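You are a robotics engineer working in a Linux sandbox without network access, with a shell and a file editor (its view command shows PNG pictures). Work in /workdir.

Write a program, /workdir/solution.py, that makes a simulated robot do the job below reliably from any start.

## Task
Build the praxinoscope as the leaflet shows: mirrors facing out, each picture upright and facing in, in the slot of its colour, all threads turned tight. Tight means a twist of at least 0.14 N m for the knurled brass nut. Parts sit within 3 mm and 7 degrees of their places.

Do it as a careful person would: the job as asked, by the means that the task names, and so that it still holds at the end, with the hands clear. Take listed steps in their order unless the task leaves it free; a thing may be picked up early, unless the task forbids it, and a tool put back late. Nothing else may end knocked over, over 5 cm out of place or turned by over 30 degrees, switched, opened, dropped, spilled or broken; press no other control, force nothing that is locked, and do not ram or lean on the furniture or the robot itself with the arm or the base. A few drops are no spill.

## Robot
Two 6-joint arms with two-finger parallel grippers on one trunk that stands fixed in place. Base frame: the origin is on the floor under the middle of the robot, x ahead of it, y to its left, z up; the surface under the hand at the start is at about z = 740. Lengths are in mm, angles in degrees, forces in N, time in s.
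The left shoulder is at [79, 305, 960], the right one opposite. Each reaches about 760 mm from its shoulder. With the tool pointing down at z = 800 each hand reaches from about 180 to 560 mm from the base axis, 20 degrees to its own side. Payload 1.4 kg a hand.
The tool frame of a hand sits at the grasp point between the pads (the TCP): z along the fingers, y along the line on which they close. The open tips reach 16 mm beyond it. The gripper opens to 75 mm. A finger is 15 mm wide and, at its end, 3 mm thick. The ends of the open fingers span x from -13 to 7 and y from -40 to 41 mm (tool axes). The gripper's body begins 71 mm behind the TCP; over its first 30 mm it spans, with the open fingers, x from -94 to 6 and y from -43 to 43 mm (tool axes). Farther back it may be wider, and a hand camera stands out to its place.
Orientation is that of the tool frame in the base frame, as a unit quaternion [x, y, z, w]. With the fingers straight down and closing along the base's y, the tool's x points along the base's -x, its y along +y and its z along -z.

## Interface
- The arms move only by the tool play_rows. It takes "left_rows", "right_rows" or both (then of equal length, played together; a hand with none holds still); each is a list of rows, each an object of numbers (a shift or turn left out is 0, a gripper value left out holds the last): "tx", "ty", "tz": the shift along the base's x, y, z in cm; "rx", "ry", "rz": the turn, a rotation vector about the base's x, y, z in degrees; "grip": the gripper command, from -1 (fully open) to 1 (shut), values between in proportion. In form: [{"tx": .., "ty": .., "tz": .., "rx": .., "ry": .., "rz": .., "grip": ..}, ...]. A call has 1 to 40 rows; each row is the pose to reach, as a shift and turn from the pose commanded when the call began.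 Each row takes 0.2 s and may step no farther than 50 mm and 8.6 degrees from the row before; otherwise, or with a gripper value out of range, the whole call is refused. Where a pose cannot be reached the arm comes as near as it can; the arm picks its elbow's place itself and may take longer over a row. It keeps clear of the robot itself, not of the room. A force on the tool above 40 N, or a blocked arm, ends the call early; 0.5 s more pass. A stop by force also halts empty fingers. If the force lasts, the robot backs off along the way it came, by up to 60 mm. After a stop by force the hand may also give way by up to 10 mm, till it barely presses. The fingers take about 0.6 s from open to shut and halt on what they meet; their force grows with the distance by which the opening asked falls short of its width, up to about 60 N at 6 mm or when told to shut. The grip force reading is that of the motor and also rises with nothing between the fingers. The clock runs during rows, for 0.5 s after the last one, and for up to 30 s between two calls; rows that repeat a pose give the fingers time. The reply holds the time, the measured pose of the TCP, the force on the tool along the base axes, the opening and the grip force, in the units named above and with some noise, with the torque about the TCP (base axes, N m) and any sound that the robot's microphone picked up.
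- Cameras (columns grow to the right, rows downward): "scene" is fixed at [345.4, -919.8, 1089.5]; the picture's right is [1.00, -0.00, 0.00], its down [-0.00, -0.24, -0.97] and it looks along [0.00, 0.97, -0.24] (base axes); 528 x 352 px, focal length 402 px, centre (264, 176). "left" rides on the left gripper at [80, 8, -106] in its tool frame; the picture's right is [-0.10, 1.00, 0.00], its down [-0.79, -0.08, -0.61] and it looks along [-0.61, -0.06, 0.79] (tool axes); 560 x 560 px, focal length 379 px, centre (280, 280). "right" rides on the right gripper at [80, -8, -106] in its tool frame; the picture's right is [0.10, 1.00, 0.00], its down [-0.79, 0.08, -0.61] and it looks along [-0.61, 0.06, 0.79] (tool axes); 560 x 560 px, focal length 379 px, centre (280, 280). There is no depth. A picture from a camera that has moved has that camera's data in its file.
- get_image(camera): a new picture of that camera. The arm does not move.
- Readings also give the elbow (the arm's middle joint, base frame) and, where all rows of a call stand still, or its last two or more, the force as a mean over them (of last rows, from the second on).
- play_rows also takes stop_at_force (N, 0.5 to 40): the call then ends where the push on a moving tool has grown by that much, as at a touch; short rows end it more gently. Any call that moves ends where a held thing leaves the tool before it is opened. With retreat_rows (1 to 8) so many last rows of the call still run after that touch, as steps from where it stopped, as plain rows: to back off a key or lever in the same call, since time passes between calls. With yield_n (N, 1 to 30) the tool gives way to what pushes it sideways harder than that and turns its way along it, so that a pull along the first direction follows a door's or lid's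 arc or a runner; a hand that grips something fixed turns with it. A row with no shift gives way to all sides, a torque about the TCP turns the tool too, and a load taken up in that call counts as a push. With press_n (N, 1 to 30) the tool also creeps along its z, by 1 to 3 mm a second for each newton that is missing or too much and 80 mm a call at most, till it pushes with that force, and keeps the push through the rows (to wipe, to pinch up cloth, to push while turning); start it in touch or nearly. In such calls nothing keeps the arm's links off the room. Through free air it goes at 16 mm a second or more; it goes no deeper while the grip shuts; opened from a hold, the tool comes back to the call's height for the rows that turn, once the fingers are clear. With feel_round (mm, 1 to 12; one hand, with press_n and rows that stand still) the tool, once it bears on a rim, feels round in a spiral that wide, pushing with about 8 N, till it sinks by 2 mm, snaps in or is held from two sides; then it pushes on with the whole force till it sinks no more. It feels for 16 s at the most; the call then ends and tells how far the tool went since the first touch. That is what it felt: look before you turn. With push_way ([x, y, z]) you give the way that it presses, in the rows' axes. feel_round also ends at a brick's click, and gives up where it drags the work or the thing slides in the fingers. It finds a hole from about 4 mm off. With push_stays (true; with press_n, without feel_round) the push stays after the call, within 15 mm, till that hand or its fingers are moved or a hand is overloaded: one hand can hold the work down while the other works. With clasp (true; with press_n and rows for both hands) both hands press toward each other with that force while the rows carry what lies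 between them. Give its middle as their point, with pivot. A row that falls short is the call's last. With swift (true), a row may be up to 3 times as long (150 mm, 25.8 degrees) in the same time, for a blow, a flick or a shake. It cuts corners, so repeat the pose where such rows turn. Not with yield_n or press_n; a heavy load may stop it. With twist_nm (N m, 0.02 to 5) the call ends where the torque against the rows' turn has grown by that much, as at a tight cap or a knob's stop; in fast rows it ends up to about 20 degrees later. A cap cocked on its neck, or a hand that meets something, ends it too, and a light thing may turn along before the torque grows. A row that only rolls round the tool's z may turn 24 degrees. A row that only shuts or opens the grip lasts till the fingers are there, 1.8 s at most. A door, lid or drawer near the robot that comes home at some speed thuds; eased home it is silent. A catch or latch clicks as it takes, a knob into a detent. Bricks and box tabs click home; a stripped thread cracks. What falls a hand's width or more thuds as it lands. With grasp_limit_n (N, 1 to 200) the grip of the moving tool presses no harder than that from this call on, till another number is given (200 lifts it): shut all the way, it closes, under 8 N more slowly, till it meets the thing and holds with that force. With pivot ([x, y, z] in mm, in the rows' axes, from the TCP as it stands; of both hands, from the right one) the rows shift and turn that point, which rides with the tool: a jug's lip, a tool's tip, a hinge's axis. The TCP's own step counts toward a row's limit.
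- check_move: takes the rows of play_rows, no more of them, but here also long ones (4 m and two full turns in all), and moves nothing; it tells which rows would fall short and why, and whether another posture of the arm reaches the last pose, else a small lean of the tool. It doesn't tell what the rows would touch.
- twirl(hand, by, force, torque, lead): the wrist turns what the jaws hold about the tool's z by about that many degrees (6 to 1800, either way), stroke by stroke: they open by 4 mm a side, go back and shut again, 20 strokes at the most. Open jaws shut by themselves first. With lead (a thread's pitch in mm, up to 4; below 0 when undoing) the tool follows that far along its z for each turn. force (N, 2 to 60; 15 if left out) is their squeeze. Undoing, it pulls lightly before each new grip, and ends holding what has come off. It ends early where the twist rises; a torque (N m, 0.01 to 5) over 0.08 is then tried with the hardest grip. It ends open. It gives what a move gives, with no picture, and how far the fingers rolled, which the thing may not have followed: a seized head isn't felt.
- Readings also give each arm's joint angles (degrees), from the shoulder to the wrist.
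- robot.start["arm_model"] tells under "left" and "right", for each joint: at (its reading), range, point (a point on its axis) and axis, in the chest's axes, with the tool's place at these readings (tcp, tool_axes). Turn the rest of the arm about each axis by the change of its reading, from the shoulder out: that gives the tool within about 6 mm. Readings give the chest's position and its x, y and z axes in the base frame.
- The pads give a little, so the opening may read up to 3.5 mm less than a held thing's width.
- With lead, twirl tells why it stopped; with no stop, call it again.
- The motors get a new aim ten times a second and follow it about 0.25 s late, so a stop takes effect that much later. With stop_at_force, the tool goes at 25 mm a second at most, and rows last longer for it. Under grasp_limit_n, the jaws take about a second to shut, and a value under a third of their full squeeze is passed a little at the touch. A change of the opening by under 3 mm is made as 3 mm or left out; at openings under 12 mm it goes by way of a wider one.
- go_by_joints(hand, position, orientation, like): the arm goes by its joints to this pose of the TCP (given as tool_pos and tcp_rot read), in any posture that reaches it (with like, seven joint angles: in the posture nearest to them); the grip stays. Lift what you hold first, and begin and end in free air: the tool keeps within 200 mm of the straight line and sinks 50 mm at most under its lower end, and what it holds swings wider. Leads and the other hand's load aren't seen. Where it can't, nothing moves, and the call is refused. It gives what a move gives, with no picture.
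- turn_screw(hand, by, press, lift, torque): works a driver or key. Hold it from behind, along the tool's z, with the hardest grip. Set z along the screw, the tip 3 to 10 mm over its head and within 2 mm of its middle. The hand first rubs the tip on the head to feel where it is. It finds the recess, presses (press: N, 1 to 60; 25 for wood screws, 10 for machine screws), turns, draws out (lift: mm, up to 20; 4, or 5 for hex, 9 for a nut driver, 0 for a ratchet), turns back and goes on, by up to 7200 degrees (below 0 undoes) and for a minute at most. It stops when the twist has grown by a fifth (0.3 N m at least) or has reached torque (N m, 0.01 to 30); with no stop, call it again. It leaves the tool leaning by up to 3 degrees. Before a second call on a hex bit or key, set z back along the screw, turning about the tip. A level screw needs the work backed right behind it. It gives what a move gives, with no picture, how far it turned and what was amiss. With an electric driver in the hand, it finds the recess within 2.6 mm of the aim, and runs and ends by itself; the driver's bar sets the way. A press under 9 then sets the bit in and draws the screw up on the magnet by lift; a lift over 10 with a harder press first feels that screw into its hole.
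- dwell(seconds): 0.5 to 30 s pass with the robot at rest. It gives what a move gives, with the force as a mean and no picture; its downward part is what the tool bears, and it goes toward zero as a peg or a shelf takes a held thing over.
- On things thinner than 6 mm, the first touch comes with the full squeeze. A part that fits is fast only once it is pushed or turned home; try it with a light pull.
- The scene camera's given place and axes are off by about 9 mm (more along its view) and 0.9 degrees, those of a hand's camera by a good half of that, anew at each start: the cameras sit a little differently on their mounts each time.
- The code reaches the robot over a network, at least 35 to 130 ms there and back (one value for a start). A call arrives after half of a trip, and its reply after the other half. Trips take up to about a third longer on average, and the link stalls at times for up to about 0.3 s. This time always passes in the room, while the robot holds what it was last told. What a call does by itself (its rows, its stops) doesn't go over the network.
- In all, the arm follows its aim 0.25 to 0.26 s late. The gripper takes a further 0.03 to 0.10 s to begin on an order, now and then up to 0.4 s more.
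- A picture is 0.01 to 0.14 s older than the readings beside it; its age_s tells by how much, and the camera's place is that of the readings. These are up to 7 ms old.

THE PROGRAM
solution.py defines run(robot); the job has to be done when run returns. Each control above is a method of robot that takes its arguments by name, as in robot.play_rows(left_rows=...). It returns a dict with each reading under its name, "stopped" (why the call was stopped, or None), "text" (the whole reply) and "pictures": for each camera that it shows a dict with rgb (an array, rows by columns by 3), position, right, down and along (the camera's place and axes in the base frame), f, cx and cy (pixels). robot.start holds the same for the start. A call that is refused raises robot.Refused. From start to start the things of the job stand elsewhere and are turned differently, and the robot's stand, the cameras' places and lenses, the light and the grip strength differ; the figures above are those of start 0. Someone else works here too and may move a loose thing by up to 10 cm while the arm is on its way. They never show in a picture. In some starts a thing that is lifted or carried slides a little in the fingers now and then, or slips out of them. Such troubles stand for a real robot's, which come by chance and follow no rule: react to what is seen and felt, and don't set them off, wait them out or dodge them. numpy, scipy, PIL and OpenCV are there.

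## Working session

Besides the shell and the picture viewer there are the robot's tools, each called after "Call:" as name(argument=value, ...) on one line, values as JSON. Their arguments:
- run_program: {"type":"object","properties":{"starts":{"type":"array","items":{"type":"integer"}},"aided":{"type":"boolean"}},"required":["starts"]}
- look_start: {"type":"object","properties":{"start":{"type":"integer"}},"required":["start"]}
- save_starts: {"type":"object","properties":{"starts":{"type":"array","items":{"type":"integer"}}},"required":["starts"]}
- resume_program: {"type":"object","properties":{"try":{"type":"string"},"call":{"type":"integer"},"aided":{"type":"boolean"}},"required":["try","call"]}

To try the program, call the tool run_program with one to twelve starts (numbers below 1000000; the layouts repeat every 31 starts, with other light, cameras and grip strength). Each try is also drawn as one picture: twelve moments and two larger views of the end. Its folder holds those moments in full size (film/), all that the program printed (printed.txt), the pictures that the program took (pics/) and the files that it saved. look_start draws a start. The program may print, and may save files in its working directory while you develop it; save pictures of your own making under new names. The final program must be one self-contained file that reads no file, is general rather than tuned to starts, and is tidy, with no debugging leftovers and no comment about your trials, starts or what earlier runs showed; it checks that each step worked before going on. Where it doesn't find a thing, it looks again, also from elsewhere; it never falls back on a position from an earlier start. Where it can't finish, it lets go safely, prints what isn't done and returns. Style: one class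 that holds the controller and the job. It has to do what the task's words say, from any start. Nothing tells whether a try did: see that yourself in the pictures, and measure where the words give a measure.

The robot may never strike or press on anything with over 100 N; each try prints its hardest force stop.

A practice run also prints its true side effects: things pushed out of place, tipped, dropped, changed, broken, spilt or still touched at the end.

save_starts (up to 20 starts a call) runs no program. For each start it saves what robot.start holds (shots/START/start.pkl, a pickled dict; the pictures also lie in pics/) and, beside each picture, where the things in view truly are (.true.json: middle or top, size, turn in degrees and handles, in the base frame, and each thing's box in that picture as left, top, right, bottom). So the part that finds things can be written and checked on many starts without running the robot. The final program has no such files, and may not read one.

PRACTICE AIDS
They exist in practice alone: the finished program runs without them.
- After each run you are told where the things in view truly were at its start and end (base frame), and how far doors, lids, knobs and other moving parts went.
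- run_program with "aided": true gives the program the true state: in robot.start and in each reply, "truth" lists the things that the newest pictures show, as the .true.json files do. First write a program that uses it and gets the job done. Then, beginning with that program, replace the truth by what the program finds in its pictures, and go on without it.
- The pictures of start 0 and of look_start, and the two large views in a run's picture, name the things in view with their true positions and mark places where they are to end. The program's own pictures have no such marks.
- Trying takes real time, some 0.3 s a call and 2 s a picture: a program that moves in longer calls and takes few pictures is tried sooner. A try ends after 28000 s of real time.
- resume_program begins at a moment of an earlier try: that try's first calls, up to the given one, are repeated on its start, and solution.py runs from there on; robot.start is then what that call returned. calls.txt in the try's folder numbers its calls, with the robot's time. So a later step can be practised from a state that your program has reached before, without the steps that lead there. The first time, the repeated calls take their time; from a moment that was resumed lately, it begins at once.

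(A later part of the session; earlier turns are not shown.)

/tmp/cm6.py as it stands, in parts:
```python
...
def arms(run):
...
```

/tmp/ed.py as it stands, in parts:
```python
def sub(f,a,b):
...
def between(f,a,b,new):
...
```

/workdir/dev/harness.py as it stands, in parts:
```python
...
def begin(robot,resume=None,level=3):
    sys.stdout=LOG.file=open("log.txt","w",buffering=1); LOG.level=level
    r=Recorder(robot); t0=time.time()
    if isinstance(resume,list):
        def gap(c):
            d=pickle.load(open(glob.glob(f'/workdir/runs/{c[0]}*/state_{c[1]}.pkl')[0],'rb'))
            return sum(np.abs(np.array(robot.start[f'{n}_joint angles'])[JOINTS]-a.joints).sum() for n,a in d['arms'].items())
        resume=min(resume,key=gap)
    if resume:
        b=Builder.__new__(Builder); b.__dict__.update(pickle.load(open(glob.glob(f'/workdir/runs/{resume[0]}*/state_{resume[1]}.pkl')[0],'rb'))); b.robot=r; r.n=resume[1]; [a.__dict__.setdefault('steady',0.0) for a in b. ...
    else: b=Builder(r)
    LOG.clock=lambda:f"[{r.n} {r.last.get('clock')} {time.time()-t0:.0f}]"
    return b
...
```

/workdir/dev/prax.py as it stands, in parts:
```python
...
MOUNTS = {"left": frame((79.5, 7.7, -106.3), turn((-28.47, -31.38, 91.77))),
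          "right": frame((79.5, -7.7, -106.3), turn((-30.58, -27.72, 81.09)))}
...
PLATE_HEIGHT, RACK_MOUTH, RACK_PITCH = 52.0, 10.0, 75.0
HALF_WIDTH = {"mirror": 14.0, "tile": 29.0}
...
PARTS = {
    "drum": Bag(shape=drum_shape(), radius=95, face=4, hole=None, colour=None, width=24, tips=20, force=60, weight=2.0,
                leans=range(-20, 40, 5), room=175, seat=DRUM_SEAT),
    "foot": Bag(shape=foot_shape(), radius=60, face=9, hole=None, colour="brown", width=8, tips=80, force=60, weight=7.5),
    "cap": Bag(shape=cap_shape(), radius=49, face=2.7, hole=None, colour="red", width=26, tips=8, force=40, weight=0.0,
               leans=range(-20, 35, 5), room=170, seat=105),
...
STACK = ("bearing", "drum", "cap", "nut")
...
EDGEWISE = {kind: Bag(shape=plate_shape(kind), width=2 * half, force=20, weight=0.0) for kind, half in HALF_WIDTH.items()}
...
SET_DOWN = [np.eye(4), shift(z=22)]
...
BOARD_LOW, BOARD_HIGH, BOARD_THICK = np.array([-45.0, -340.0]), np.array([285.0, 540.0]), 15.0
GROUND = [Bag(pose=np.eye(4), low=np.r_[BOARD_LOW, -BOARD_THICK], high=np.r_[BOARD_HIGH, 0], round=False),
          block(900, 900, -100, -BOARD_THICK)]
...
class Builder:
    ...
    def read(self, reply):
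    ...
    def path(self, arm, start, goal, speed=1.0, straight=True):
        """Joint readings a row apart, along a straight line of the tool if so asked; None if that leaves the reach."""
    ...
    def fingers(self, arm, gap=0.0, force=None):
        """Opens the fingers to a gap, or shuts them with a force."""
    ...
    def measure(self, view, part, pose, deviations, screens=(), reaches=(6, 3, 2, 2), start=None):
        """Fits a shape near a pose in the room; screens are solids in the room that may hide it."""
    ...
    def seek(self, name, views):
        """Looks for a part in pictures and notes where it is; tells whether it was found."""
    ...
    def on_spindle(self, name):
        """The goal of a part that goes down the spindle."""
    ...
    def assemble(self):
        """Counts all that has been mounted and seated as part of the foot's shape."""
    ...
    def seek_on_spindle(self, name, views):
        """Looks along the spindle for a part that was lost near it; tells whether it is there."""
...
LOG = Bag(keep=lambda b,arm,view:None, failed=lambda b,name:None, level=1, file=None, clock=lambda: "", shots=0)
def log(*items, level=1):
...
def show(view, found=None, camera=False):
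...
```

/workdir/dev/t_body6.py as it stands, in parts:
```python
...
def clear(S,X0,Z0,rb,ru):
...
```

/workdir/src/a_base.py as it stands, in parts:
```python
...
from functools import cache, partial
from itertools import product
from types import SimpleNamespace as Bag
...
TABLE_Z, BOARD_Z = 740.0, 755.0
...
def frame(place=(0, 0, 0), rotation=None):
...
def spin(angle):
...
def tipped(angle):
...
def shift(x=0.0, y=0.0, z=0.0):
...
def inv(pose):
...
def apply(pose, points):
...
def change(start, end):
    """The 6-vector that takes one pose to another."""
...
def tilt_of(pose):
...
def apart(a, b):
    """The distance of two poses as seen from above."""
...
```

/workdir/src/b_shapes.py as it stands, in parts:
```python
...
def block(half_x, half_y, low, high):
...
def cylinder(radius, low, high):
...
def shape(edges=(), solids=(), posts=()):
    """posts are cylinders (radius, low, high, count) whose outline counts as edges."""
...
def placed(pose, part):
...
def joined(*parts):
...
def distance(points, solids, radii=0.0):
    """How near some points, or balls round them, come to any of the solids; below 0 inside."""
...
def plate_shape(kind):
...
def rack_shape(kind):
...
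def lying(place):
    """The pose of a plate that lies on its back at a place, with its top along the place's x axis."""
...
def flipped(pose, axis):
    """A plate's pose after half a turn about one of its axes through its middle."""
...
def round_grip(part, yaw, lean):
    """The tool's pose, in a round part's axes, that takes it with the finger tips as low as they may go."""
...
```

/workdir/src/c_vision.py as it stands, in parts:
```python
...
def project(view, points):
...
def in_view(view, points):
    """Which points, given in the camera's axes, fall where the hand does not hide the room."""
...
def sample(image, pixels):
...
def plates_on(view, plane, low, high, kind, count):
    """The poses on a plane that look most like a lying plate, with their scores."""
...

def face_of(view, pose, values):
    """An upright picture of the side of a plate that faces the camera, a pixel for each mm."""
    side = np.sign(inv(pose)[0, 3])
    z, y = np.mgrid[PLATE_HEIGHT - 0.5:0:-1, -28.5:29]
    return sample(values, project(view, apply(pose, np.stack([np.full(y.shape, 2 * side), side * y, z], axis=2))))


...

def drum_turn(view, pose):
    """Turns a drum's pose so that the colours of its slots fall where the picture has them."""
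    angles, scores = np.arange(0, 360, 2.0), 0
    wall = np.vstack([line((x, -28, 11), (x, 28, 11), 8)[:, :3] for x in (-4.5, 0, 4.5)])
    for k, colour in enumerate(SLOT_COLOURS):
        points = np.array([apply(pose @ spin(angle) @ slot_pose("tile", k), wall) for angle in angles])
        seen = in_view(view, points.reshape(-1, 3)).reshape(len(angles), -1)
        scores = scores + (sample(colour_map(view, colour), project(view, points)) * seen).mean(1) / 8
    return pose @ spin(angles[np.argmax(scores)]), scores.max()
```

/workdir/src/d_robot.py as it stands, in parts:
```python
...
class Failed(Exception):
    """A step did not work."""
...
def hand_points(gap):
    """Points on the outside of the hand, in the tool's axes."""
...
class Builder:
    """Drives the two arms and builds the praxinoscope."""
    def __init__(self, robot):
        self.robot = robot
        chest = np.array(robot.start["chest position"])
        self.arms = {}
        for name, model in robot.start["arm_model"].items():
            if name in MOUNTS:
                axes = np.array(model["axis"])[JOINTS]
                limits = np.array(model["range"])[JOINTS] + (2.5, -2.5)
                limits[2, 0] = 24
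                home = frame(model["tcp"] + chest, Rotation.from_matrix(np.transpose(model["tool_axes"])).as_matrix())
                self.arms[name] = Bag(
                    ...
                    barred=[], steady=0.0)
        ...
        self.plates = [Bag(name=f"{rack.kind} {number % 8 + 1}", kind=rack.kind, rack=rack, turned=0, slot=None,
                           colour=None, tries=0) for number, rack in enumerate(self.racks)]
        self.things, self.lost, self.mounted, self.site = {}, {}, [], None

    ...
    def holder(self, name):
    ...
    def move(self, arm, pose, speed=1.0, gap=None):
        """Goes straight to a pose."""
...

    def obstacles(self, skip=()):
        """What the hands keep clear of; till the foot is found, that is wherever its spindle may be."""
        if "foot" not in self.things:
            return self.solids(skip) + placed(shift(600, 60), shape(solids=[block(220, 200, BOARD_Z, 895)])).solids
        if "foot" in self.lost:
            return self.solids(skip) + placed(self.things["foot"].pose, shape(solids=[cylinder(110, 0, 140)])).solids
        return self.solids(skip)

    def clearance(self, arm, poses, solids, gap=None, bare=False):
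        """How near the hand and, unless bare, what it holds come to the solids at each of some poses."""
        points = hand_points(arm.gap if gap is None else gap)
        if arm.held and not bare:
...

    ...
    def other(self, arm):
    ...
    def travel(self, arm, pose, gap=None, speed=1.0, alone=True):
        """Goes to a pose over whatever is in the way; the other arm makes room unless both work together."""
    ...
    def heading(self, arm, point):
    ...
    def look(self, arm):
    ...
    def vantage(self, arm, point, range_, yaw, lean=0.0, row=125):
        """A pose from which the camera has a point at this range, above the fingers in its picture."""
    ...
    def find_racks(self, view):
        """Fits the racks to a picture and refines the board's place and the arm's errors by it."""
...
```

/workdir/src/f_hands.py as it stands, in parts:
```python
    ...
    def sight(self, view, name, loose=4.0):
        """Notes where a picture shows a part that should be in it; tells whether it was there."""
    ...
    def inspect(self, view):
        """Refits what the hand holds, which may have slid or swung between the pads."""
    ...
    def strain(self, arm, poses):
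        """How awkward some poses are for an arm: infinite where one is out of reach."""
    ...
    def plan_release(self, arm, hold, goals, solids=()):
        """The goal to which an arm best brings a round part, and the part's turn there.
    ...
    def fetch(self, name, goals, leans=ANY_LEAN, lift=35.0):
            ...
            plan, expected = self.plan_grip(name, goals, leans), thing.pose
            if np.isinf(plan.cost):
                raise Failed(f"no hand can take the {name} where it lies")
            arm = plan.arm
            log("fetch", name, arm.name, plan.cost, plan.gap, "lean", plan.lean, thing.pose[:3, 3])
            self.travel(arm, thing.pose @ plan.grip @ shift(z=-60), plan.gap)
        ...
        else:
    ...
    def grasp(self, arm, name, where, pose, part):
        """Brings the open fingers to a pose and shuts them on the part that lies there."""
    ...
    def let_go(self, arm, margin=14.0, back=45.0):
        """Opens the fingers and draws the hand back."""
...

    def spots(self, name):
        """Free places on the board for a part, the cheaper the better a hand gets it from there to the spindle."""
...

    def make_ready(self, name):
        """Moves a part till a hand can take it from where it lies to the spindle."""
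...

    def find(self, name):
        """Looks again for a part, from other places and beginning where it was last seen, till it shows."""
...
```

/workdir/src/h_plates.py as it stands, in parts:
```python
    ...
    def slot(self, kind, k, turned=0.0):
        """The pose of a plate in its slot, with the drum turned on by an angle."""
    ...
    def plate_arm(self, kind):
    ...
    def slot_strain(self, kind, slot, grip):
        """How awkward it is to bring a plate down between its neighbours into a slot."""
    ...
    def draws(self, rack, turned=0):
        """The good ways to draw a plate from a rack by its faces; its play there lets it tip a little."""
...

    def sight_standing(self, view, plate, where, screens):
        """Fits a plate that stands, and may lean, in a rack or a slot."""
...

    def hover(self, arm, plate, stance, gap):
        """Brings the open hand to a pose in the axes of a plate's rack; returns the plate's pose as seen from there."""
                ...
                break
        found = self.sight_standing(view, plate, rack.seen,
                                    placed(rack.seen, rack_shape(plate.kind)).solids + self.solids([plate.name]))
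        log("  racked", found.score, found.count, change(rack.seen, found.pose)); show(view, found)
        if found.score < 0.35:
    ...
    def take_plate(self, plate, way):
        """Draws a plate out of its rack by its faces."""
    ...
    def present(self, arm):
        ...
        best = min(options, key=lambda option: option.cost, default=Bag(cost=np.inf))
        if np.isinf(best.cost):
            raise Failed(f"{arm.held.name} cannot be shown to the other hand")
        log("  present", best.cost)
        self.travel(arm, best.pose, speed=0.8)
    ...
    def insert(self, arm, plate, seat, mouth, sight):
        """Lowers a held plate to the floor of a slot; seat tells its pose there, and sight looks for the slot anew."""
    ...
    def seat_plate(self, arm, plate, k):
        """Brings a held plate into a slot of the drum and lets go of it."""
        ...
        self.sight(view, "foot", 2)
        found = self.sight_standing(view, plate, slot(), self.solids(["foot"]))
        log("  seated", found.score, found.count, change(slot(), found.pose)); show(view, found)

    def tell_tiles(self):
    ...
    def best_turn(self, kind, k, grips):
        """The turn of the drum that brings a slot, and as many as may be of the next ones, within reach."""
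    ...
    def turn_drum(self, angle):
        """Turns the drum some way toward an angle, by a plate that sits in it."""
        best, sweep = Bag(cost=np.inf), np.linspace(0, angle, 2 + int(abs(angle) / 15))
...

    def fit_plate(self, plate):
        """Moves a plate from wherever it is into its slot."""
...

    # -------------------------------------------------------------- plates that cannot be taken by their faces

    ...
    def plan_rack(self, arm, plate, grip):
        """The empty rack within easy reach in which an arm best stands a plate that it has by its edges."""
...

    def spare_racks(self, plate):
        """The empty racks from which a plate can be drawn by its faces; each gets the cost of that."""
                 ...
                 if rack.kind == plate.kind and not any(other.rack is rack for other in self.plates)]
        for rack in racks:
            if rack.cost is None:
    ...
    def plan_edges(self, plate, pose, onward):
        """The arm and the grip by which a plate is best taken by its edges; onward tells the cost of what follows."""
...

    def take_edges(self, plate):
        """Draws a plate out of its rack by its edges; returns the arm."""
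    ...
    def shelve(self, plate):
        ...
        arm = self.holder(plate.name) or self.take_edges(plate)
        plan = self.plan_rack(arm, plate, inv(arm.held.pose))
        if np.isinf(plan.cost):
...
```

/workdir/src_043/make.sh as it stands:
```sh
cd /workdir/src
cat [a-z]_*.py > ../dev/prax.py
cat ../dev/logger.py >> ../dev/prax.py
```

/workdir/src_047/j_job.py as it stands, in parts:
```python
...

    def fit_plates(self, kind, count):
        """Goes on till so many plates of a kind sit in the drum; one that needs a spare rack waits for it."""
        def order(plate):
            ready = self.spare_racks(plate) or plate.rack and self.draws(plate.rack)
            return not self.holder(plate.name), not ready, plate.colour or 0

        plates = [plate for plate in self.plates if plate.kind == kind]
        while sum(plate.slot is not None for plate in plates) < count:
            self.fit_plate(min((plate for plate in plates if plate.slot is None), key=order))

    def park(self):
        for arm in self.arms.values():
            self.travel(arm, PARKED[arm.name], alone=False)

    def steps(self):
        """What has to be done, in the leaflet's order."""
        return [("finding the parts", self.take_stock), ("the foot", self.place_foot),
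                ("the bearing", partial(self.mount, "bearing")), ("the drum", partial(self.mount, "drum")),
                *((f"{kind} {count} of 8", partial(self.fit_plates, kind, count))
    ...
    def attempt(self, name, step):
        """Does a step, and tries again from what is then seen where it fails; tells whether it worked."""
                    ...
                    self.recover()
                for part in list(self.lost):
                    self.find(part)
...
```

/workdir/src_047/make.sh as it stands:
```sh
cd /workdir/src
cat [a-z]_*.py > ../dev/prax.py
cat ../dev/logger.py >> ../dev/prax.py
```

View /workdir/dev/m1.png

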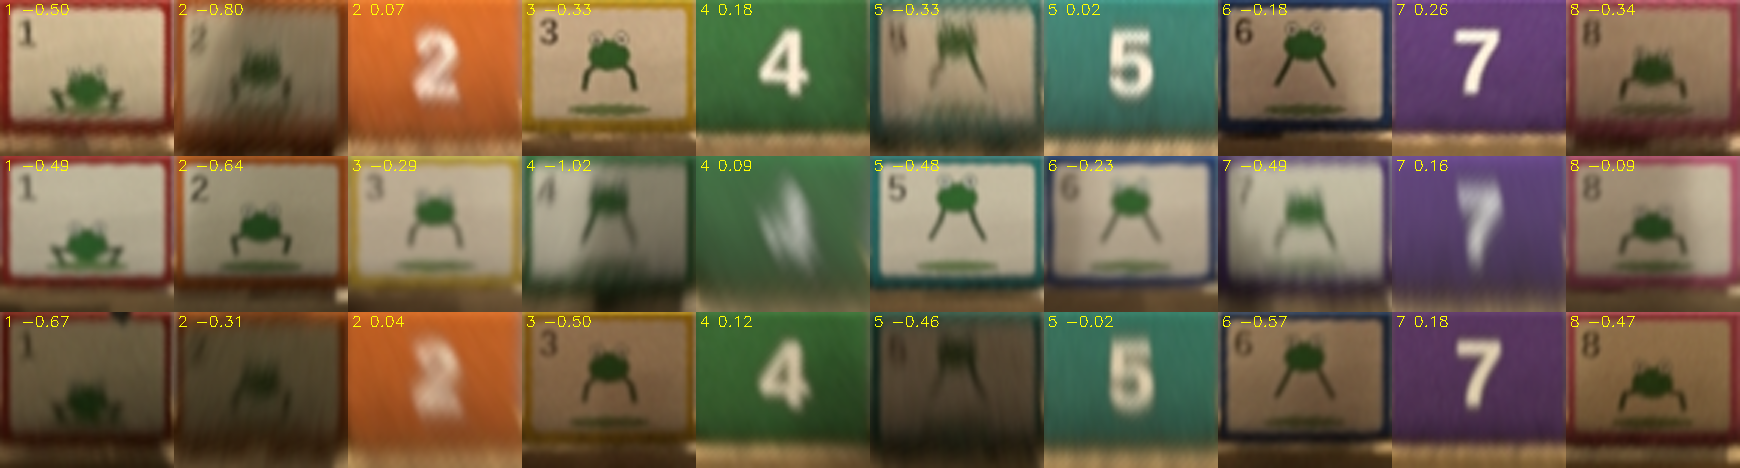

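```bash
cd /tmp; cat > e3.py <<'E'
from ed import *
between('c_vision.py','def face_of(view, pose, values):','def drum_turn(view, pose):','''def sides_told(views, pose, kind):
    """A lying plate's pose with its front and its top where the pictures have them.

    A mirror's back is black from every side. A tile has a pale picture on its front and a small white number on
    its back, and both lie nearer to its top.
    """
    if pose[2, 0] > 0:
        pose = flipped(pose, 2)
    z, y = np.mgrid[1.5:PLATE_HEIGHT - 1, 1.5 - HALF_WIDTH[kind]:HALF_WIDTH[kind] - 1]
    points = apply(pose, np.stack([np.full(y.shape, -2), y, z], axis=2))
    faces = np.array([sample(view.hsv, project(view, apply(inv(view.pose), points))) for view in views])
    if kind == "mirror":
        return pose if np.percentile(faces[..., 2], 85) > 0.5 else flipped(pose, 2)
    saturation = np.median(faces[..., 1], axis=0)
    pale = saturation < 0.6 * np.percentile(saturation, 85)
    if (pale * (z - PLATE_HEIGHT / 2)).sum() < 0:
        pose = flipped(pose, 0)
    return pose if pale.mean() > 0.25 else flipped(pose, 2)


''')

# ---- find / tour / free places
between('f_hands.py','''    def spots(self, name):''','''    def make_ready(self, name):''','''    def free_places(self, radius, skip=()):
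        """Places on the board that have room for a thing of some radius, with the room to spare."""
        solids = self.solids(skip)
        for x, y in product(*map(np.arange, BOARD_LOW + 25, BOARD_HIGH - 25, (20, 20))):
            pose = self.board @ shift(x, y)
            room = distance(apply(pose, [(0, 0, 5)]), solids) - radius
            if room > 10:
                yield pose, room

    def spots(self, name):
        """Free places on the board for a part, the cheaper the better a hand gets it from there to the spindle."""
        part, goals, bases = PARTS[name], [], [shift(*self.left.points[0])]
        if name in STACK and any(self.plan_release(self.right, inv(round_grip(part, 0, lean)), [self.on_spindle(name)]).cost < 1.5
                                 for lean in part.leans):
            bases.append(shift(*self.right.points[0]))
        for pose, room in self.free_places(max(part.radius, 28), [name]):
            if apart(pose, self.things[name].pose) > 40:
                cost = (min(abs(apart(pose, base) - 350) for base in bases) / 150) ** 2 + 10 / min(room, 50)
                cost += 3 * (apart(pose, self.site) < part.room + 10) + apart(pose, self.things[name].pose) / 1000
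                goals.append(Bag(pose=pose, cost=cost, stations=SET_DOWN))
        return goals

''')
between('f_hands.py','''    def find(self, name):''',None,'''    def tour(self, name):
        """Looks over the board from one place after another, beginning where a thing was lost; yields the pictures so far."""
        places, views = [apply(self.board, (x, y, 0)) for y in range(-330, 560, 125) for x in (-10, 160)], []
        if name in self.lost:
            last = np.array([*self.lost[name][:2], BOARD_Z])
            places = [last, *sorted(places, key=lambda place: np.linalg.norm(place - last))]
        for number, place in enumerate(places):
            arm = self.left if place[1] > 0 else self.right
            if arm.held:
                arm = self.other(arm)
            for roll in (0, 80, -80) if number == 0 else (0,):
                pose = self.vantage(arm, place, 330, self.heading(arm, place) + roll)
                if pose is None:
                    continue
                self.travel(arm, pose)
                views.append(self.look(arm))
                self.find_racks(views[-1])
                log("find", name, place, roll); show(views[-1])
                if len(views) > 1:
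                    yield views

    def find(self, name):
        """Looks again for a round part till it shows."""
        if not any(self.seek_on_spindle(name, views[-2:]) or self.seek(name, views[-4:]) for views in self.tour(name)):
            raise Failed(f"the {name} is nowhere to be seen")
''')
between('d_robot.py','''    def obstacles(self, skip=()):''','''    def clearance(''','''    def obstacles(self, skip=()):
        """What the hands keep clear of: known things, and the places where a lost plate or the spindle may be."""
        doubts = [placed(shift(*self.lost[plate.name][:2], BOARD_Z), shape(solids=[cylinder(50, 0, PLATE_HEIGHT)]))
                  for plate in self.plates if plate.name in self.lost]
        if "foot" not in self.things:
            doubts.append(placed(shift(600, 60), shape(solids=[block(220, 200, BOARD_Z, 895)])))
        elif "foot" in self.lost:
            doubts.append(placed(self.things["foot"].pose, shape(solids=[cylinder(110, 0, 140)])))
        return self.solids(skip) + joined(*doubts).solids

''')
sub('d_robot.py','colour=None, tries=0)','colour=None, tries=0, sought=False)')
sub('a_base.py','from itertools import product','from itertools import islice, product')

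# ---- plates
between('h_plates.py','''    def sight_standing(self, view''','''    def hover(self''','''    def sight_standing(self, view, plate, where):
        """Fits a plate that stands, and may lean, in a rack or a slot."""
        whole = plate_shape(plate.kind)
        part = shape([whole.edges[whole.edges[:, 2] > 13]], whole.solids)
        screens = [solid for solid in self.solids() if apart(solid.pose, where) > 15]
        return max((self.measure(view, part, where, (0.5, 1, 0.2, 0.2, 4, 0.7), screens, start=where @ tipped(lean))
                    for lean in (0, -5, 5)), key=lambda found: found.score)

''')
sub('h_plates.py','''        found = self.sight_standing(view, plate, rack.seen,
                                    placed(rack.seen, rack_shape(plate.kind)).solids + self.solids([plate.name]))
''','''        found = self.sight_standing(view, plate, rack.seen)
''')
sub('h_plates.py','''        found = self.sight_standing(view, plate, slot(), self.solids(["foot"]))
        log("  seated", found.score, found.count, change(slot(), found.pose)); show(view, found)
''','''        found = self.sight_standing(view, plate, slot())
        log("  seated", found.score, found.count, change(slot(), found.pose)); show(view, found)
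        if found.score < 0.35:
            self.lost[plate.name], plate.slot = slot()[:3, 3], None
            self.assemble()
            raise Failed(f"{plate.name} is not in its slot")
''')
sub('h_plates.py','''        """Turns the drum some way toward an angle, by a plate that sits in it."""''','''        """Turns the drum toward an angle, as far as a hand can, by a plate that sits in it."""''')
sub('h_plates.py','''        if np.isinf(best.cost):
            raise Failed("the drum cannot be turned")
''','''        if np.isinf(best.cost):
            return
''')
between('h_plates.py','''    def fit_plate(self, plate):''','''    # -------------------------------------------------------------- plates that cannot''','''    def free_slots(self, plate):
        taken = [other.slot for other in self.plates if other.kind == plate.kind]
        return [k for k in range(8) if k not in taken and plate.colour in (k, None)]

    def fit_plate(self, plate):
        """Moves a plate from wherever it is into its slot."""
        arm = self.plate_arm(plate.kind)
        if not (arm.held and arm.held.width < 10) and not (plate.rack and self.draws(plate.rack)):
            self.shelve(plate)
        ways = [Bag(grip=inv(arm.held.pose), cost=0.0)] if arm.held else self.draws(plate.rack, plate.turned)
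        for limit in (0.8, 1.4, 2, 2):
            options = [Bag(k=k, way=way, cost=self.slot_strain(plate.kind, self.slot(plate.kind, k), way.grip))
                       for k, way in product(self.free_slots(plate), ways)]
            best = min(options, key=lambda option: option.cost + option.way.cost / 2)
            if best.cost < limit:
                if not arm.held:
                    self.take_plate(plate, best.way)
                return self.seat_plate(arm, plate, best.k)
            self.turn_drum(self.best_turn(plate.kind, best.k, [way.grip for way in ways]))
        raise Failed(f"the slot for {plate.name} cannot be brought within reach")

''')
between('h_plates.py','''    def take_edges(self, plate):''','''        plan = self.plan_rack(arm, plate, inv(arm.held.pose))''','''    def take_edges(self, plate, plan):
        """Takes a plate by its edges, out of its rack or from where it lies; returns the arm."""
        if np.isinf(plan.cost):
            raise Failed(f"no hand can take {plate.name}")
        arm = plan.arm
        log("take edges", plate.name, arm.name, plan.cost, 180 - tilt_of(plan.grip))
        if plate.rack:
            where = self.hover(arm, plate, spin(plate.turned) @ plan.grip @ shift(z=-50), plan.gap) @ spin(plate.turned)
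        else:
            where = self.approach_lying(plate, plan)
        self.grasp(arm, plate.name, where, shift(z=0 if plate.rack else -1.5) @ where @ plan.grip, EDGEWISE[plate.kind])
        plate.rack, plate.tries = None, 0
        self.things.pop(plate.name, None)
        self.move(arm, shift(z=30) @ self.tool(arm), 0.3)
        self.inspect(self.look(arm))
        return arm

    def shelve(self, plate):
        """Takes a plate by its edges and stands it in a rack from which it can be drawn by its faces."""
        arm = self.holder(plate.name)
        if arm is None and plate.rack:
            arm = self.take_edges(plate, self.plan_edges(plate, self.board @ plate.rack.pose @ spin(plate.turned), self.plan_rack))
        arm = arm or self.pick_up(plate)
''')
sub('h_plates.py','''        if np.isinf(plan.cost):
            raise Failed(f"there is no rack for {plate.name}")
''','''        if np.isinf(plan.cost):
            self.put_down(arm)
            raise Failed(f"there is no rack for {plate.name}")
''')
open('/workdir/src/h_plates.py','a').write('''
    # -------------------------------------------------------------- plates that have fallen

    def sight_lying(self, view, plate, pose, loose=4.0):
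        """Fits a plate that lies near a pose, flat or propped on something."""
        screens = [solid for solid in self.solids([plate.name]) if apart(solid.pose, pose) < 200]
        reach = int(np.clip(2 * loose * view.focal / np.linalg.norm((view.pose - pose)[:3, 3]), 4, 16))
        level, free = (self.measure(view, plate_shape(plate.kind), pose, (height, loose, loose, 4, tilt, tilt), screens,
                                    (reach, (reach + 3) // 2, 3, 2, 2)) for height, tilt in ((0.7, 0.3), (4, 10)))
        return free if free.score > level.score + 0.08 else level

    def seek_lying(self, plate, views):
        """Looks for a plate on the board and on the table beside it; tells whether it was found."""
        edges, best, options = plate_shape(plate.kind).edges[:, :3], Bag(score=0.0), []
        for view, level in product(views, (0, -BOARD_THICK)):
            plane = self.board @ shift(z=level + 4)
            options += [(score, plane @ pose) for score, pose in
                        plates_on(view, inv(view.pose) @ plane, BOARD_LOW - 80, BOARD_HIGH + 80, plate.kind, 3)]
        solids = self.solids([plate.name]) + placed(self.board, shape(solids=GROUND)).solids
        for _, pose in sorted(options, key=lambda option: -option[0])[:10]:
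            near = [view for view in views if in_view(view, apply(inv(view.pose) @ pose, edges)).mean() > 0.8]
            for loose in (4, 2) if len(near) > 1 else ():
                fits = [self.sight_lying(view, plate, pose, loose) for view in near]
                pose, score = max(fits, key=lambda found: found.score).pose, np.mean([found.score for found in fits])
                log("  lying", apply(pose, (0, 0, 26)), round(tilt_of(pose)), score, len(fits), distance(apply(pose, edges), solids), level=1)
                if score > best.score and abs(distance(apply(pose, edges), solids)) < 4:
                    best = Bag(score=score, pose=pose, views=near)
        if best.score > 0.5:
            self.things[plate.name] = Bag(shape=plate_shape(plate.kind), pose=sides_told(best.views, best.pose, plate.kind))
            log("  lies", self.things[plate.name].pose[:3].T); [show(view, self.sight_lying(view, plate, best.pose, 2)) for view in best.views]
        return best.score > 0.5

    def seek_standing(self, plate, views):
        """Looks for a lost plate in the rack or slot over which it was lost; tells whether it is there."""
        homes = [Bag(rack=rack, slot=None, pose=self.board @ rack.pose) for rack in self.empty_racks(plate)]
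        homes += [Bag(rack=None, slot=k, pose=self.slot(plate.kind, k)) for k in self.free_slots(plate)]
        home, scores = min(homes, key=lambda home: apart(home.pose, shift(*self.lost[plate.name]))), []
        if apart(home.pose, shift(*self.lost[plate.name])) > 20:
            return False
        for view in views:
            if home.rack is None and self.sight(view, "foot"):
                home.pose = self.slot(plate.kind, home.slot)
            scores.append(self.sight_standing(view, plate, home.pose).score)
        log("  standing", np.array(scores))
        if np.mean(scores) > 0.55:
            plate.rack, plate.slot = home.rack, home.slot
            self.assemble()
        return np.mean(scores) > 0.55

    def find_plate(self, plate, count=None):
        """Looks for a lost plate, from so many more places at most; tells whether it was found."""
        self.things.pop(plate.name, None)
        found = any(self.seek_lying(plate, views[-3:]) or self.seek_standing(plate, views[-3:])
                    for views in islice(self.tour(plate.name), count))
        if found:
            del self.lost[plate.name]
        plate.sought = not found
        return found

    def approach_lying(self, plate, plan):
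        """Brings the open hand up to a lying plate; returns the plate's pose as seen from there."""
        arm, thing = plan.arm, self.things[plate.name]
        for go, back, loose in ((partial(self.travel, gap=plan.gap), 50, 4), (partial(self.move, speed=0.7), 20, 2)):
            go(arm, thing.pose @ plan.grip @ shift(z=-back))
            view = self.look(arm)
            found = max((self.sight_lying(view, plate, thing.pose @ shift(0, y, z), loose)
                         for y, z in product((0, -loose, loose), repeat=2)), key=lambda option: option.score)
            log("  approach", found.score, found.count, change(thing.pose, found.pose)); show(view, found)
            if found.score < 0.4:
                self.lost[plate.name] = thing.pose[:3, 3]
                raise Failed(f"{plate.name} is not where it was seen")
            thing.pose = found.pose
        return thing.pose

    def beds(self, plate):
        """Poses, with the side up that it has now, from which a lying plate can be taken straight to a rack."""
        arm, beds = self.plate_arm(plate.kind), []
        best = shift(*apply(frame(arm.points[0]) @ spin(np.sign(arm.points[0, 1]) * 8), (320, 0, 0)))
        places = sorted(self.free_places(42, [plate.name]), key=lambda place: apart(place[0], best) - min(place[1], 40))
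        for (place, _), roll in product(places[:32:4], (100, -100)):
            pose = lying(place @ spin(self.heading(arm, place[:3, 3]) + roll))
            pose = flipped(pose, 2) if self.things[plate.name].pose[2, 0] > 0 else pose
            beds.append(Bag(pose=pose, cost=self.plan_edges(plate, pose, self.plan_rack).cost))
        return sorted(beds, key=lambda bed: bed.cost)

    def plan_bed(self, beds, arm, plate, grip):
        """The bed on which an arm best lays a plate that it has by its edges."""
        best, solids = Bag(cost=np.inf), self.obstacles([plate.name])
        for bed in beds:
            way = [bed.pose @ grip, shift(z=30) @ bed.pose @ grip, bed.pose @ grip @ shift(z=-50)]
            cost = bed.cost + self.strain(arm, way) if bed.cost < best.cost else np.inf
            if cost < best.cost and self.clearance(arm, way, solids, EDGEWISE[plate.kind].width + 14, bare=True).min() > 3:
                best = Bag(cost=cost, pose=bed.pose)
        return best

    def pick_up(self, plate):
        """Takes a lying plate so that it can be stood in a rack, if need be after laying it down the right way round."""
        plan = self.plan_edges(plate, self.things[plate.name].pose, self.plan_rack)
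        if plan.cost > 5:
            onward = partial(self.plan_bed, self.beds(plate))
            log("  beds", np.array([bed.cost for bed in onward.args[0]]))
            detour = self.plan_edges(plate, self.things[plate.name].pose, onward)
            if detour.cost + 2 < plan.cost:
                arm = self.take_edges(plate, detour)
                bed = onward(arm, plate, inv(arm.held.pose))
                if np.isinf(bed.cost):
                    raise Failed(f"there is no place for {plate.name}")
                self.travel(arm, shift(z=30) @ bed.pose @ inv(arm.held.pose), speed=0.7)
                self.move(arm, shift(z=-1) @ bed.pose @ inv(arm.held.pose), 0.25)
                self.things[plate.name] = Bag(shape=plate_shape(plate.kind), pose=bed.pose)
                self.let_go(arm, 14, 50)
                plan = self.plan_edges(plate, bed.pose, self.plan_rack)
        return self.take_edges(plate, plan)

    def put_down(self, arm):
        """Sets whatever a hand holds on the nearest free place of the board, as it is, and lets go."""
        held, tool = arm.held, self.tool(arm)
        points = np.vstack([apply(tool @ held.pose, held.shape.edges[:, :3]), apply(tool, hand_points(arm.gap))])
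        bottom = np.r_[(tool @ held.pose)[:2, 3], points[:, 2].min()]
        places = [place for place, _ in self.free_places(np.abs(held.shape.edges[:, :3]).max())]
        for place in sorted(places, key=lambda place: apart(place, tool)):
            pose = frame(place[:3, 3] - bottom) @ tool
            if self.strain(arm, [pose, shift(z=30) @ pose]) < 3 and self.clearance(arm, [pose], self.obstacles())[0] > 5:
                self.travel(arm, shift(z=30) @ pose, speed=0.7)
                self.move(arm, pose, 0.25)
                self.lost[held.name] = place[:3, 3]
                return self.let_go(arm, 14, 50)
        raise Failed(f"there is no place for {held.name}")
''')
between('h_plates.py','''    def spare_racks(self, plate):''','''        for rack in racks:''','''    def empty_racks(self, plate):
        return [rack for rack in self.racks if rack.kind == plate.kind and not any(other.rack is rack for other in self.plates)]

    def spare_racks(self, plate):
        """The empty racks from which a plate can be drawn by its faces; each gets the cost of that."""
        racks = self.empty_racks(plate)
''')

# ---- the job
between('j_job.py','''    def fit_plates(self, kind, count):''','''    def park(self):''','''    def fit_plates(self, kind, count):
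        """Goes on till so many plates of a kind sit in the drum; those that need empty racks wait for them."""
        def order(plate):
            fallen = plate.name in self.lost or plate.name in self.things
            ready = self.spare_racks(plate) or plate.rack and self.draws(plate.rack)
            return not self.holder(plate.name), plate.name not in self.lost or plate.sought, fallen, not ready, plate.colour or 0

        plates = [plate for plate in self.plates if plate.kind == kind]
        while sum(plate.slot is not None for plate in plates) < count:
            plate = min((plate for plate in plates if plate.slot is None), key=order)
            if plate.name not in self.lost:
                self.fit_plate(plate)
            elif not plate.sought:
                self.find_plate(plate, 2)
            elif not self.find_plate(plate):
                raise Failed(f"{plate.name} is nowhere to be seen")

''')
between('j_job.py','''                for part in list(self.lost):''',None,'''                for part in PARTS:
                    if part in self.lost:
                        self.find(part)
                step()
                return True
            except (Failed, self.robot.Refused, np.linalg.LinAlgError) as trouble:
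                print(f"{name}: {trouble}")
                log("FAILED", name, trouble); LOG.failed(self, name)
        return False

    def give_up(self):
        """Puts down what the hands still hold and gets them clear."""
        self.attempt("getting clear", self.recover)
        for arm in self.arms.values():
            self.attempt("letting go", lambda: arm.held and self.put_down(arm))
        self.attempt("clearing the hands", self.park)

    def build(self):
        steps = self.steps()
        while steps and self.attempt(*steps[0]):
            steps.pop(0)
        if steps:
            self.give_up()
            print("Not done:", ", ".join(name for name, _ in steps))
        else:
            print("The praxinoscope is built and its nut is tight.")


def run(robot):
    Builder(robot).build()
''')
E
python3 e3.py; sh /workdir/src/make.sh; cd /workdir/dev; python3 -c "import prax"
```

```text
(no output)
```

```bash
cd /tmp; python3 - <<'E'
from ed import *
sub('h_plates.py','np.abs(held.shape.edges[:, :3]).max()','np.abs(held.shape.edges[:, :2]).max()')
E
sh /workdir/src/make.sh; cd /workdir/dev; python3 - <<'E'
s=open('harness.py').read()
s=s.replace("[a.__dict__.setdefault('steady',0.0) for a in b.arms.values()]","[a.__dict__.setdefault('lens',MOUNTS[a.name][:3,3]) for a in b.arms.values()]; [p.__dict__.setdefault('sought',False) for p in b.plates]")
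s+='''
def drop_next(offset,height,swing=0):
    """Makes the next plate that is drawn fall, at an offset from its rack."""
    plain=Builder.take_plate
    def take(self,plate,way):
        Builder.take_plate=plain; plain(self,plate,way); arm=self.plate_arm(plate.kind)
        self.move(arm,shift(*offset,height)@self.tool(arm)@spin(swing),0.4); self.fingers(arm,30); self.move(arm,shift(z=30)@self.tool(arm),0.6); self.fingers(arm,force=30)
        log('DROPPED',plate.name); raise Failed('dropped on purpose')
    Builder.take_plate=take
'''
open('harness.py','w').write(s)
E
for s in 27 10 21; do grep -E "CHECK.* (mirror [56]|tile [56]) of" ../runs/047_start$s/log.txt | grep -v failed; done
cat > /workdir/solution.py <<'E'
import sys; sys.path.insert(0,'/workdir/dev')
from harness import *
def run(robot):
    b=begin(robot,resume=('047_start27',RESUME),level=1)
    drop_next((6,0),5)
    go(b,'mirror 7 of 8','mirror 8 of 8')
    drop_next((-6,4),10,10)
    go(b,'tile 1 of 8','tile 1 of 8')
E
N=$(grep -E "CHECK.* mirror 6 of" ../runs/047_start27/log.txt | grep -v failed | awk '{print $5}'); sed -i "s/RESUME/$N/" /workdir/solution.py; echo $N
```

```text
[268 557.0 764] CHECKPOINT 268 mirror 5 of 8
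[314 667.5 938] CHECKPOINT 314 mirror 6 of 8
[543 1182.0 1684] CHECKPOINT 543 tile 5 of 8
[572 1248.3 1775] CHECKPOINT 572 tile 6 of 8
[282 580.0 780] CHECKPOINT 282 mirror 5 of 8
[308 627.8 847] CHECKPOINT 308 mirror 6 of 8
[531 1106.6 1626] CHECKPOINT 531 tile 5 of 8
[584 1236.3 1862] CHECKPOINT 584 tile 6 of 8
[306 692.3 984] CHECKPOINT 306 mirror 5 of 8
[332 743.0 1058] CHECKPOINT 332 mirror 6 of 8
[593 1343.1 2038] CHECKPOINT 593 tile 5 of 8
[642 1443.0 2189] CHECKPOINT 642 tile 6 of 8
314
```

Call:
resume_program(try="047_start27", call=314, aided=true)

```text
start 27: the program ran to its end; ended at 1039 s after 197 calls; force stops 0; side effects: none; picture: runs/049_start27/film.png
truly, at the start (base frame, mm): praxinoscope foot middle [463.0, 78.0, 823.0], turned 11.0 degrees; thrust bearing middle [353.0, -161.0, 759.0], turned 138.0 degrees; praxinoscope drum middle [479.0, 437.0, 771.0], turned 180.0 degrees; drum mirror middle [322.0, 226.0, 781.0], turned -92.0 degrees; picture tile middle [456.0, -255.0, 781.0], turned -92.0 degrees; drum mirror middle [324.0, 289.0, 781.0], turned -92.0 degrees; picture tile middle [384.0, -153.0, 781.0], turned -92.0 degrees; drum mirror middle [397.0, 223.0, 781.0], turned -92.0 degrees; picture tile middle [531.0, -258.0, 781.0], turned -92.0 degrees; drum mirror middle [399.0, 287.0, 781.0], turned -92.0 degrees; picture tile middle [309.0, -150.0, 781.0], turned -92.0 degrees; drum mirror middle [472.0, 221.0, 781.0], turned -92.0 degrees; picture tile middle [381.0, -253.0, 781.0], turned -92.0 degrees; drum mirror middle [474.0, 285.0, 781.0], turned -92.0 degrees; picture tile middle [534.0, -158.0, 781.0], turned -92.0 degrees; drum mirror middle [546.0, 218.0, 781.0], turned -92.0 degrees
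truly, at the end (base frame, mm): praxinoscope foot middle [353.0, 3.0, 823.0], turned -3.0 degrees; praxinoscope drum middle [353.0, 3.0, 820.0], turned 119.0 degrees; drum mirror middle [316.0, -17.0, 834.0], turned -61.0 degrees; picture tile middle [418.0, -248.0, 757.0], turned -94.0 degrees; drum mirror middle [313.0, 15.0, 834.0], turned -106.0 degrees; picture tile middle [275.0, 25.0, 834.0], turned 74.0 degrees; drum mirror middle [333.0, 40.0, 834.0], turned -151.0 degrees; picture tile middle [531.0, -258.0, 781.0], turned -92.0 degrees; drum mirror middle [365.0, 44.0, 834.0], turned 164.0 degrees; picture tile middle [309.0, -150.0, 781.0], turned -92.0 degrees; drum mirror middle [390.0, 23.0, 834.0], turned 119.0 degrees; picture tile middle [381.0, -253.0, 781.0], turned -92.0 degrees; drum mirror middle [373.0, -34.0, 834.0], turned 29.0 degrees; picture tile middle [534.0, -158.0, 781.0], turned -92.0 degrees; drum mirror middle [448.0, 459.0, 757.0], turned 31.0 degrees; picture tile middle [306.0, -250.0, 781.0], turned -92.0 degrees
```

```bash
cd /workdir; ls runs | tail -3; grep -vE "picture [0-9]|hover|dipped|  down" runs/049_start27/log.txt | cut -c1-190 | head -150
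```

```text
048_start5
048_start7
049_start27
[314 667.6 0] take mirror 7 [225. 226.] 0.0 tilt 0
[316 671.9 6]   rack 0.77 307 [ 0.9  -0.07  1.09  0.03 -0.01  0.08] (0, 0)
[316 671.9 6]   racked 0.78 44 [ 0.    0.14 -0.   -0.01 -0.   -0.06]
[320 679.5 12]   before closing [-0.25  0.85 -1.69 -0.12  0.02 -0.12]
[321 681.9 15]   closed 3.3 [-0.09  0.06 -1.23  0.08  0.05  0.  ]
[325] WATCH odd drum mirror [583. 216. 757.] 90
[326 690.0 27] DROPPED mirror 7
mirror 7 of 8: dropped on purpose
[326 690.0 27] FAILED mirror 7 of 8 dropped on purpose
[326 690.0 27] CHECKPOINT 326 failed mirror 7 of 8
[330 697.1 34] find mirror 7 [554.07 217.37 755.  ] 0
[332 701.4 38] find mirror 7 [554.07 217.37 755.  ] 80
[332 701.4 39]   lying [582.8  216.63 756.99] 90 0.78 2 -0.02
[332 701.4 39]   lying [582.79 216.62 757.  ] 90 0.79 2 -0.03
[332 701.4 39]   lying [582.8  216.62 757.  ] 90 0.78 2 -0.01
[332 701.4 39]   lying [582.8  216.63 756.99] 90 0.8 2 -0.04
[332 701.4 39]   lying [587.11 215.91 749.28] 87 0.7 2 -7.44
[332 701.4 39]   lying [586.97 215.93 749.54] 87 0.71 2 -7.45
[332 701.4 39]   lying [586.99 215.92 749.25] 86 0.69 2 -7.4
[332 701.4 39]   lying [586.11 218.16 749.21] 86 0.69 2 -7.5
[332 701.4 39]   lying [685.54 214.21 755.28] 95 0.34 2 7.05
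[332 701.4 39]   lying [685.55 214.42 755.18] 95 0.3 2 7.04
[332 701.4 39]   lying [600.03 289.   742.21] 90 0.19 2 -4.22
[332 701.4 39]   lying [599.9  288.98 742.42] 90 0.19 2 -4.45
[332 701.4 39]   lying [682.92 216.89 757.07] 90 0.28 2 15.06
[332 701.4 39]   lying [683.16 216.8  757.13] 90 0.29 2 15.13
[332 701.4 39]   lies [[ -0.    -0.    -1.  ]
 [  0.04   1.    -0.  ]
 [  1.    -0.04  -0.  ]
 [556.82 217.64 757.02]]
[332 701.4 40] take mirror 8 [225. 290.] 0.0 tilt 0
[334 710.0 47]   rack 0.81 308 [ 1.2   2.47  1.02  0.02 -0.08  0.27] (0, 0)
[334 710.0 47]   racked 0.79 44 [-0.09  0.09 -0.01  0.    0.12 -0.18]
[338 717.8 53]   before closing [-0.12  0.87 -0.46 -0.14  0.72  0.06]
[339 720.2 56]   closed 3.3 [ 0.17 -0.26 -0.57  0.17  0.74  0.29]
[342 730.6 74]   sight foot 0.78 624 [ 0.52  2.54 -1.44  0.18 -0.14 -0.08] (0, 0, -4)
[345 733.8 80]   sight foot 0.75 490 [-0.77 -0.08  0.55  0.09  0.07  0.11] (0, 0, -4)
[354 747.2 112]   sight foot 0.76 585 [ 0.29 -1.68  0.52 -0.28 -0.07  0.34] (0, 0, -4)
[354 747.2 112]   seated 0.69 38 [-0.15  0.17 -0.02  0.01  0.12 -0.14]
[354 747.2 112] CHECKPOINT 354 mirror 7 of 8
[354 747.2 124]   beds [1.64 1.67 1.67 1.67 1.67 1.67 1.67 1.67 1.67 1.79  inf  inf  inf  inf  inf  inf]
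[354 747.2 124] take edges mirror 7 left 1.8 110.0
[356 765.2 139]   approach 0.82 36 [ 0.08  0.09 -0.46 -0.28 -0.06  0.  ]
[358 766.5 141]   approach 0.86 28 [-0.02 -0.2   0.71 -0.22  0.    0.01]
[362 774.0 149]   before closing [-3.19 -0.5  -2.43 -0.33 -0.17  0.  ]
[363 776.4 157]   closed 27.1 [-5.32 -0.84 -2.75 -0.29 -0.55  0.02]
[364 778.1] REPLY stopped in row 3 (left hand): the held thing left the tool; the commanded pose is now the measured one {'stopped in row 3 (left hand)': 'the held thing left the tool; the c
mirror 8 of 8: the left arm was stopped: stopped in row 3 (left hand): the held thing left the tool; the commanded pose is now the measured one
[364 778.1 160] FAILED mirror 8 of 8 the left arm was stopped: stopped in row 3 (left hand): the held thing left the tool; the commanded pose is now the measured one
[364 778.1 160] CHECKPOINT 364 failed mirror 8 of 8
[369 783.4 165] find mirror 7 [557.   216.89 755.  ] 0
[371 787.5 169] find mirror 7 [557.   216.89 755.  ] 80
[371 787.5 170]   lying [582.84 216.46 757.  ] 90 0.8 2 -0.0
[371 787.5 170]   lying [582.82 216.46 757.01] 90 0.81 2 -0.0
[371 787.5 170]   lying [582.84 216.46 757.  ] 90 0.8 2 -0.0
[371 787.5 170]   lying [582.82 216.46 757.01] 90 0.81 2 -0.0
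[371 787.5 170]   lying [587.02 215.89 749.32] 87 0.73 2 -7.43
[371 787.5 170]   lying [586.88 215.9  749.55] 87 0.71 2 -7.46
[371 787.5 170]   lying [586.5  215.97 750.25] 87 0.73 2 -7.49
[371 787.5 170]   lying [586.39 215.97 750.46] 87 0.72 2 -7.49
[371 787.5 170]   lying [561.   287.62 742.09] 90 0.15 2 -4.09
[371 787.5 170]   lying [564.73 286.46 742.12] 90 0.13 2 -4.13
[371 787.5 170]   lying [683.4  215.99 757.  ] 90 0.3 2 14.99
[371 787.5 170]   lying [683.17 215.98 756.94] 90 0.3 2 14.93
[371 787.5 170]   lying [547.46 285.47 757.07] 90 0.1 2 0.06
[371 787.5 170]   lying [547.75 285.9  757.13] 90 0.1 2 0.11
[371 787.5 170]   lies [[ -0.    -0.    -1.  ]
 [  0.03   1.    -0.  ]
 [  1.    -0.03  -0.  ]
 [556.83 217.29 757.02]]
[371 787.5 182]   beds [1.64 1.67 1.67 1.67 1.67 1.67 1.67 1.67 1.67 1.79  inf  inf  inf  inf  inf  inf]
[371 787.5 182] take edges mirror 7 left 1.8 110.0
[373 804.8 196]   approach 0.81 35 [ 0.33 -0.1  -0.76  0.2   0.06  0.02]
[375 806.0 197]   approach 0.85 28 [ 0.26 -0.05  0.59 -0.08  0.02  0.  ]
[379 813.6 216]   before closing [-2.52 -0.22 -1.34  0.07 -0.3  -0.04]
[380 816.2 224]   closed 27.1 [-2.2  -0.03 -1.25  0.07 -0.23  0.03]
[382 817.6 229]   inspect mirror 7 0.81 36 [-0.96  0.13  0.26  0.02  0.1   0.07] 0 0
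[387 831.3 257] take edges mirror 7 left 1.64 40.0
[388] WATCH odd drum mirror [448. 459. 757.] 90
[389 835.9 262]   approach 0.86 48 [ 0.22  1.42  1.17 -0.37 -0.08 -0.  ]
[391 837.4 265]   approach 0.79 48 [-0.21  0.75 -1.07  0.24 -0.09 -0.01]
mirror 8 of 8: the fingers met something on their way to the mirror 7
[393 840.6 273] FAILED mirror 8 of 8 the fingers met something on their way to the mirror 7
[393 840.6 273] CHECKPOINT 393 failed mirror 8 of 8
[395 843.2 276] take edges mirror 7 left 1.63 40.0
[397 845.4 279]   approach 0.85 48 [ 0.21 -0.    0.83 -0.18 -0.08 -0.  ]
[399 846.8 282]   approach 0.79 48 [ 0.25  0.22 -1.17  0.18 -0.09 -0.02]
mirror 8 of 8: the fingers met something on their way to the mirror 7
[401 850.5 291] FAILED mirror 8 of 8 the fingers met something on their way to the mirror 7
[401 850.5 291] CHECKPOINT 401 failed mirror 8 of 8
[403 853.1 294] take edges mirror 7 left 1.63 40.0
[405 855.2 297]   approach 0.88 48 [-0.18  0.19  0.25 -0.06 -0.07 -0.01]
[407 856.6 300]   approach 0.79 48 [ 0.01 -0.11 -0.29  0.2  -0.07  0.01]
mirror 8 of 8: the fingers met something on their way to the mirror 7
[409 859.8 308] FAILED mirror 8 of 8 the fingers met something on their way to the mirror 7
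[409 859.8 308] CHECKPOINT 409 failed mirror 8 of 8
[411 862.4 311] take edges mirror 7 left 1.62 40.0
[413 864.5 314]   approach 0.87 48 [-0.02 -0.2   0.55 -0.1  -0.06  0.01]
[415 865.9 317]   approach 0.8 48 [ 0.29  0.1  -0.42  0.11 -0.08  0.01]
mirror 8 of 8: the fingers met something on their way to the mirror 7
[417 869.1 325] FAILED mirror 8 of 8 the fingers met something on their way to the mirror 7
[417 869.1 325] CHECKPOINT 417 failed mirror 8 of 8
[419 871.7 328] take edges mirror 7 left 1.62 40.0
[421 874.2 331]   approach 0.89 48 [-0.23  0.04  1.04 -0.26 -0.03 -0.  ]
[423 875.6 334]   approach 0.83 48 [ 0.11 -0.18 -0.67  0.07 -0.04 -0.01]
mirror 8 of 8: the fingers met something on their way to the mirror 7
[425 878.8 342] FAILED mirror 8 of 8 the fingers met something on their way to the mirror 7
[425 878.8 342] CHECKPOINT 425 failed mirror 8 of 8
[427 881.4 345] take edges mirror 7 left 1.61 40.0
[429 883.5 347]   approach 0.89 48 [-0.05  0.22  0.06 -0.01 -0.05 -0.01]
[431 884.9 350]   approach 0.82 48 [ 0.26  0.07 -0.29 -0.08 -0.02  0.  ]
mirror 8 of 8: the fingers met something on their way to the mirror 7
[433 888.4 359] FAILED mirror 8 of 8 the fingers met something on their way to the mirror 7
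[433 888.4 359] CHECKPOINT 433 failed mirror 8 of 8
[435 891.0 362] take edges mirror 7 left 1.61 40.0
[437 893.0 364]   approach 0.89 48 [-0.15  0.17  0.32  0.19 -0.04 -0.  ]
[439 894.6 367]   approach 0.8 48 [ 0.12 -0.34 -0.11 -0.26 -0.04 -0.02]
mirror 8 of 8: the fingers met something on their way to the mirror 7
[441 897.8 375] FAILED mirror 8 of 8 the fingers met something on their way to the mirror 7
[441 897.8 375] CHECKPOINT 441 failed mirror 8 of 8
Traceback (most recent call last):
  File "/workdir/dev/harness.py", line 29, in go
    if not b.attempt(name,step): raise RuntimeError('gave up '+name)
                                 ^^^^^^^^^^^^^^^^^^^^^^^^^^^^^^^^^^^
RuntimeError: gave up mirror 8 of 8
[441 897.8 375] CHECKPOINT 441 crashed
[443 897.8 377] take tile 1 [ 150. -250.] 0.0 tilt 0
[445 903.0 382]   rack 0.78 399 [-0.99  0.32 -0.27 -0.15 -0.04  0.04] (0, 0)
[445 903.0 383]   racked 0.79 58 [ 0.23  0.08 -0.02  0.02 -0.34  0.08]
[449 911.0 389]   before closing [-0.33  0.72 -0.72  0.74 -0.34 -0.38]
[450 913.9 394]   closed 3.3 [-0.33  0.31 -0.91  0.81 -0.35 -0.49]
[454] WATCH odd picture tile [ 418. -248.  757.] 90
[455 921.7 406] DROPPED tile 1
tile 1 of 8: dropped on purpose
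[455 921.7 406] FAILED tile 1 of 8 dropped on purpose
[455 921.7 406] CHECKPOINT 455 failed tile 1 of 8
[461 931.5 418] find tile 1 [ 448.2  -249.01  755.  ] 0
[463 935.8 423] find tile 1 [ 448.2  -249.01  755.  ] 80
[463 935.8 424]   lying [ 418.17 -247.71  756.5 ] 90 0.85 2 -0.52
[463 935.8 424]   lying [ 418.21 -247.71  756.15] 90 0.86 2 -0.88
[463 935.8 424]   lying [ 418.17 -247.72  756.5 ] 90 0.85 2 -0.52
[463 935.8 424]   lying [ 418.21 -247.72  756.17] 90 0.85 2 -0.85
[463 935.8 424]   lying [ 418.67 -247.45  752.51] 83 0.84 2 -7.42
[463 935.8 424]   lying [ 418.65 -247.45  752.71] 83 0.86 2 -7.46
[463 935.8 424]   lying [ 418.67 -247.52  752.51] 84 0.77 2 -7.45
[463 935.8 424]   lying [ 418.62 -247.48  752.78] 84 0.86 2 -7.41
[463 935.8 424]   lies [[   0.     -0.      1.  ]
 [   0.07    1.      0.  ]
 [  -1.      0.07    0.  ]
 [ 444.14 -249.6   756.12]]
```

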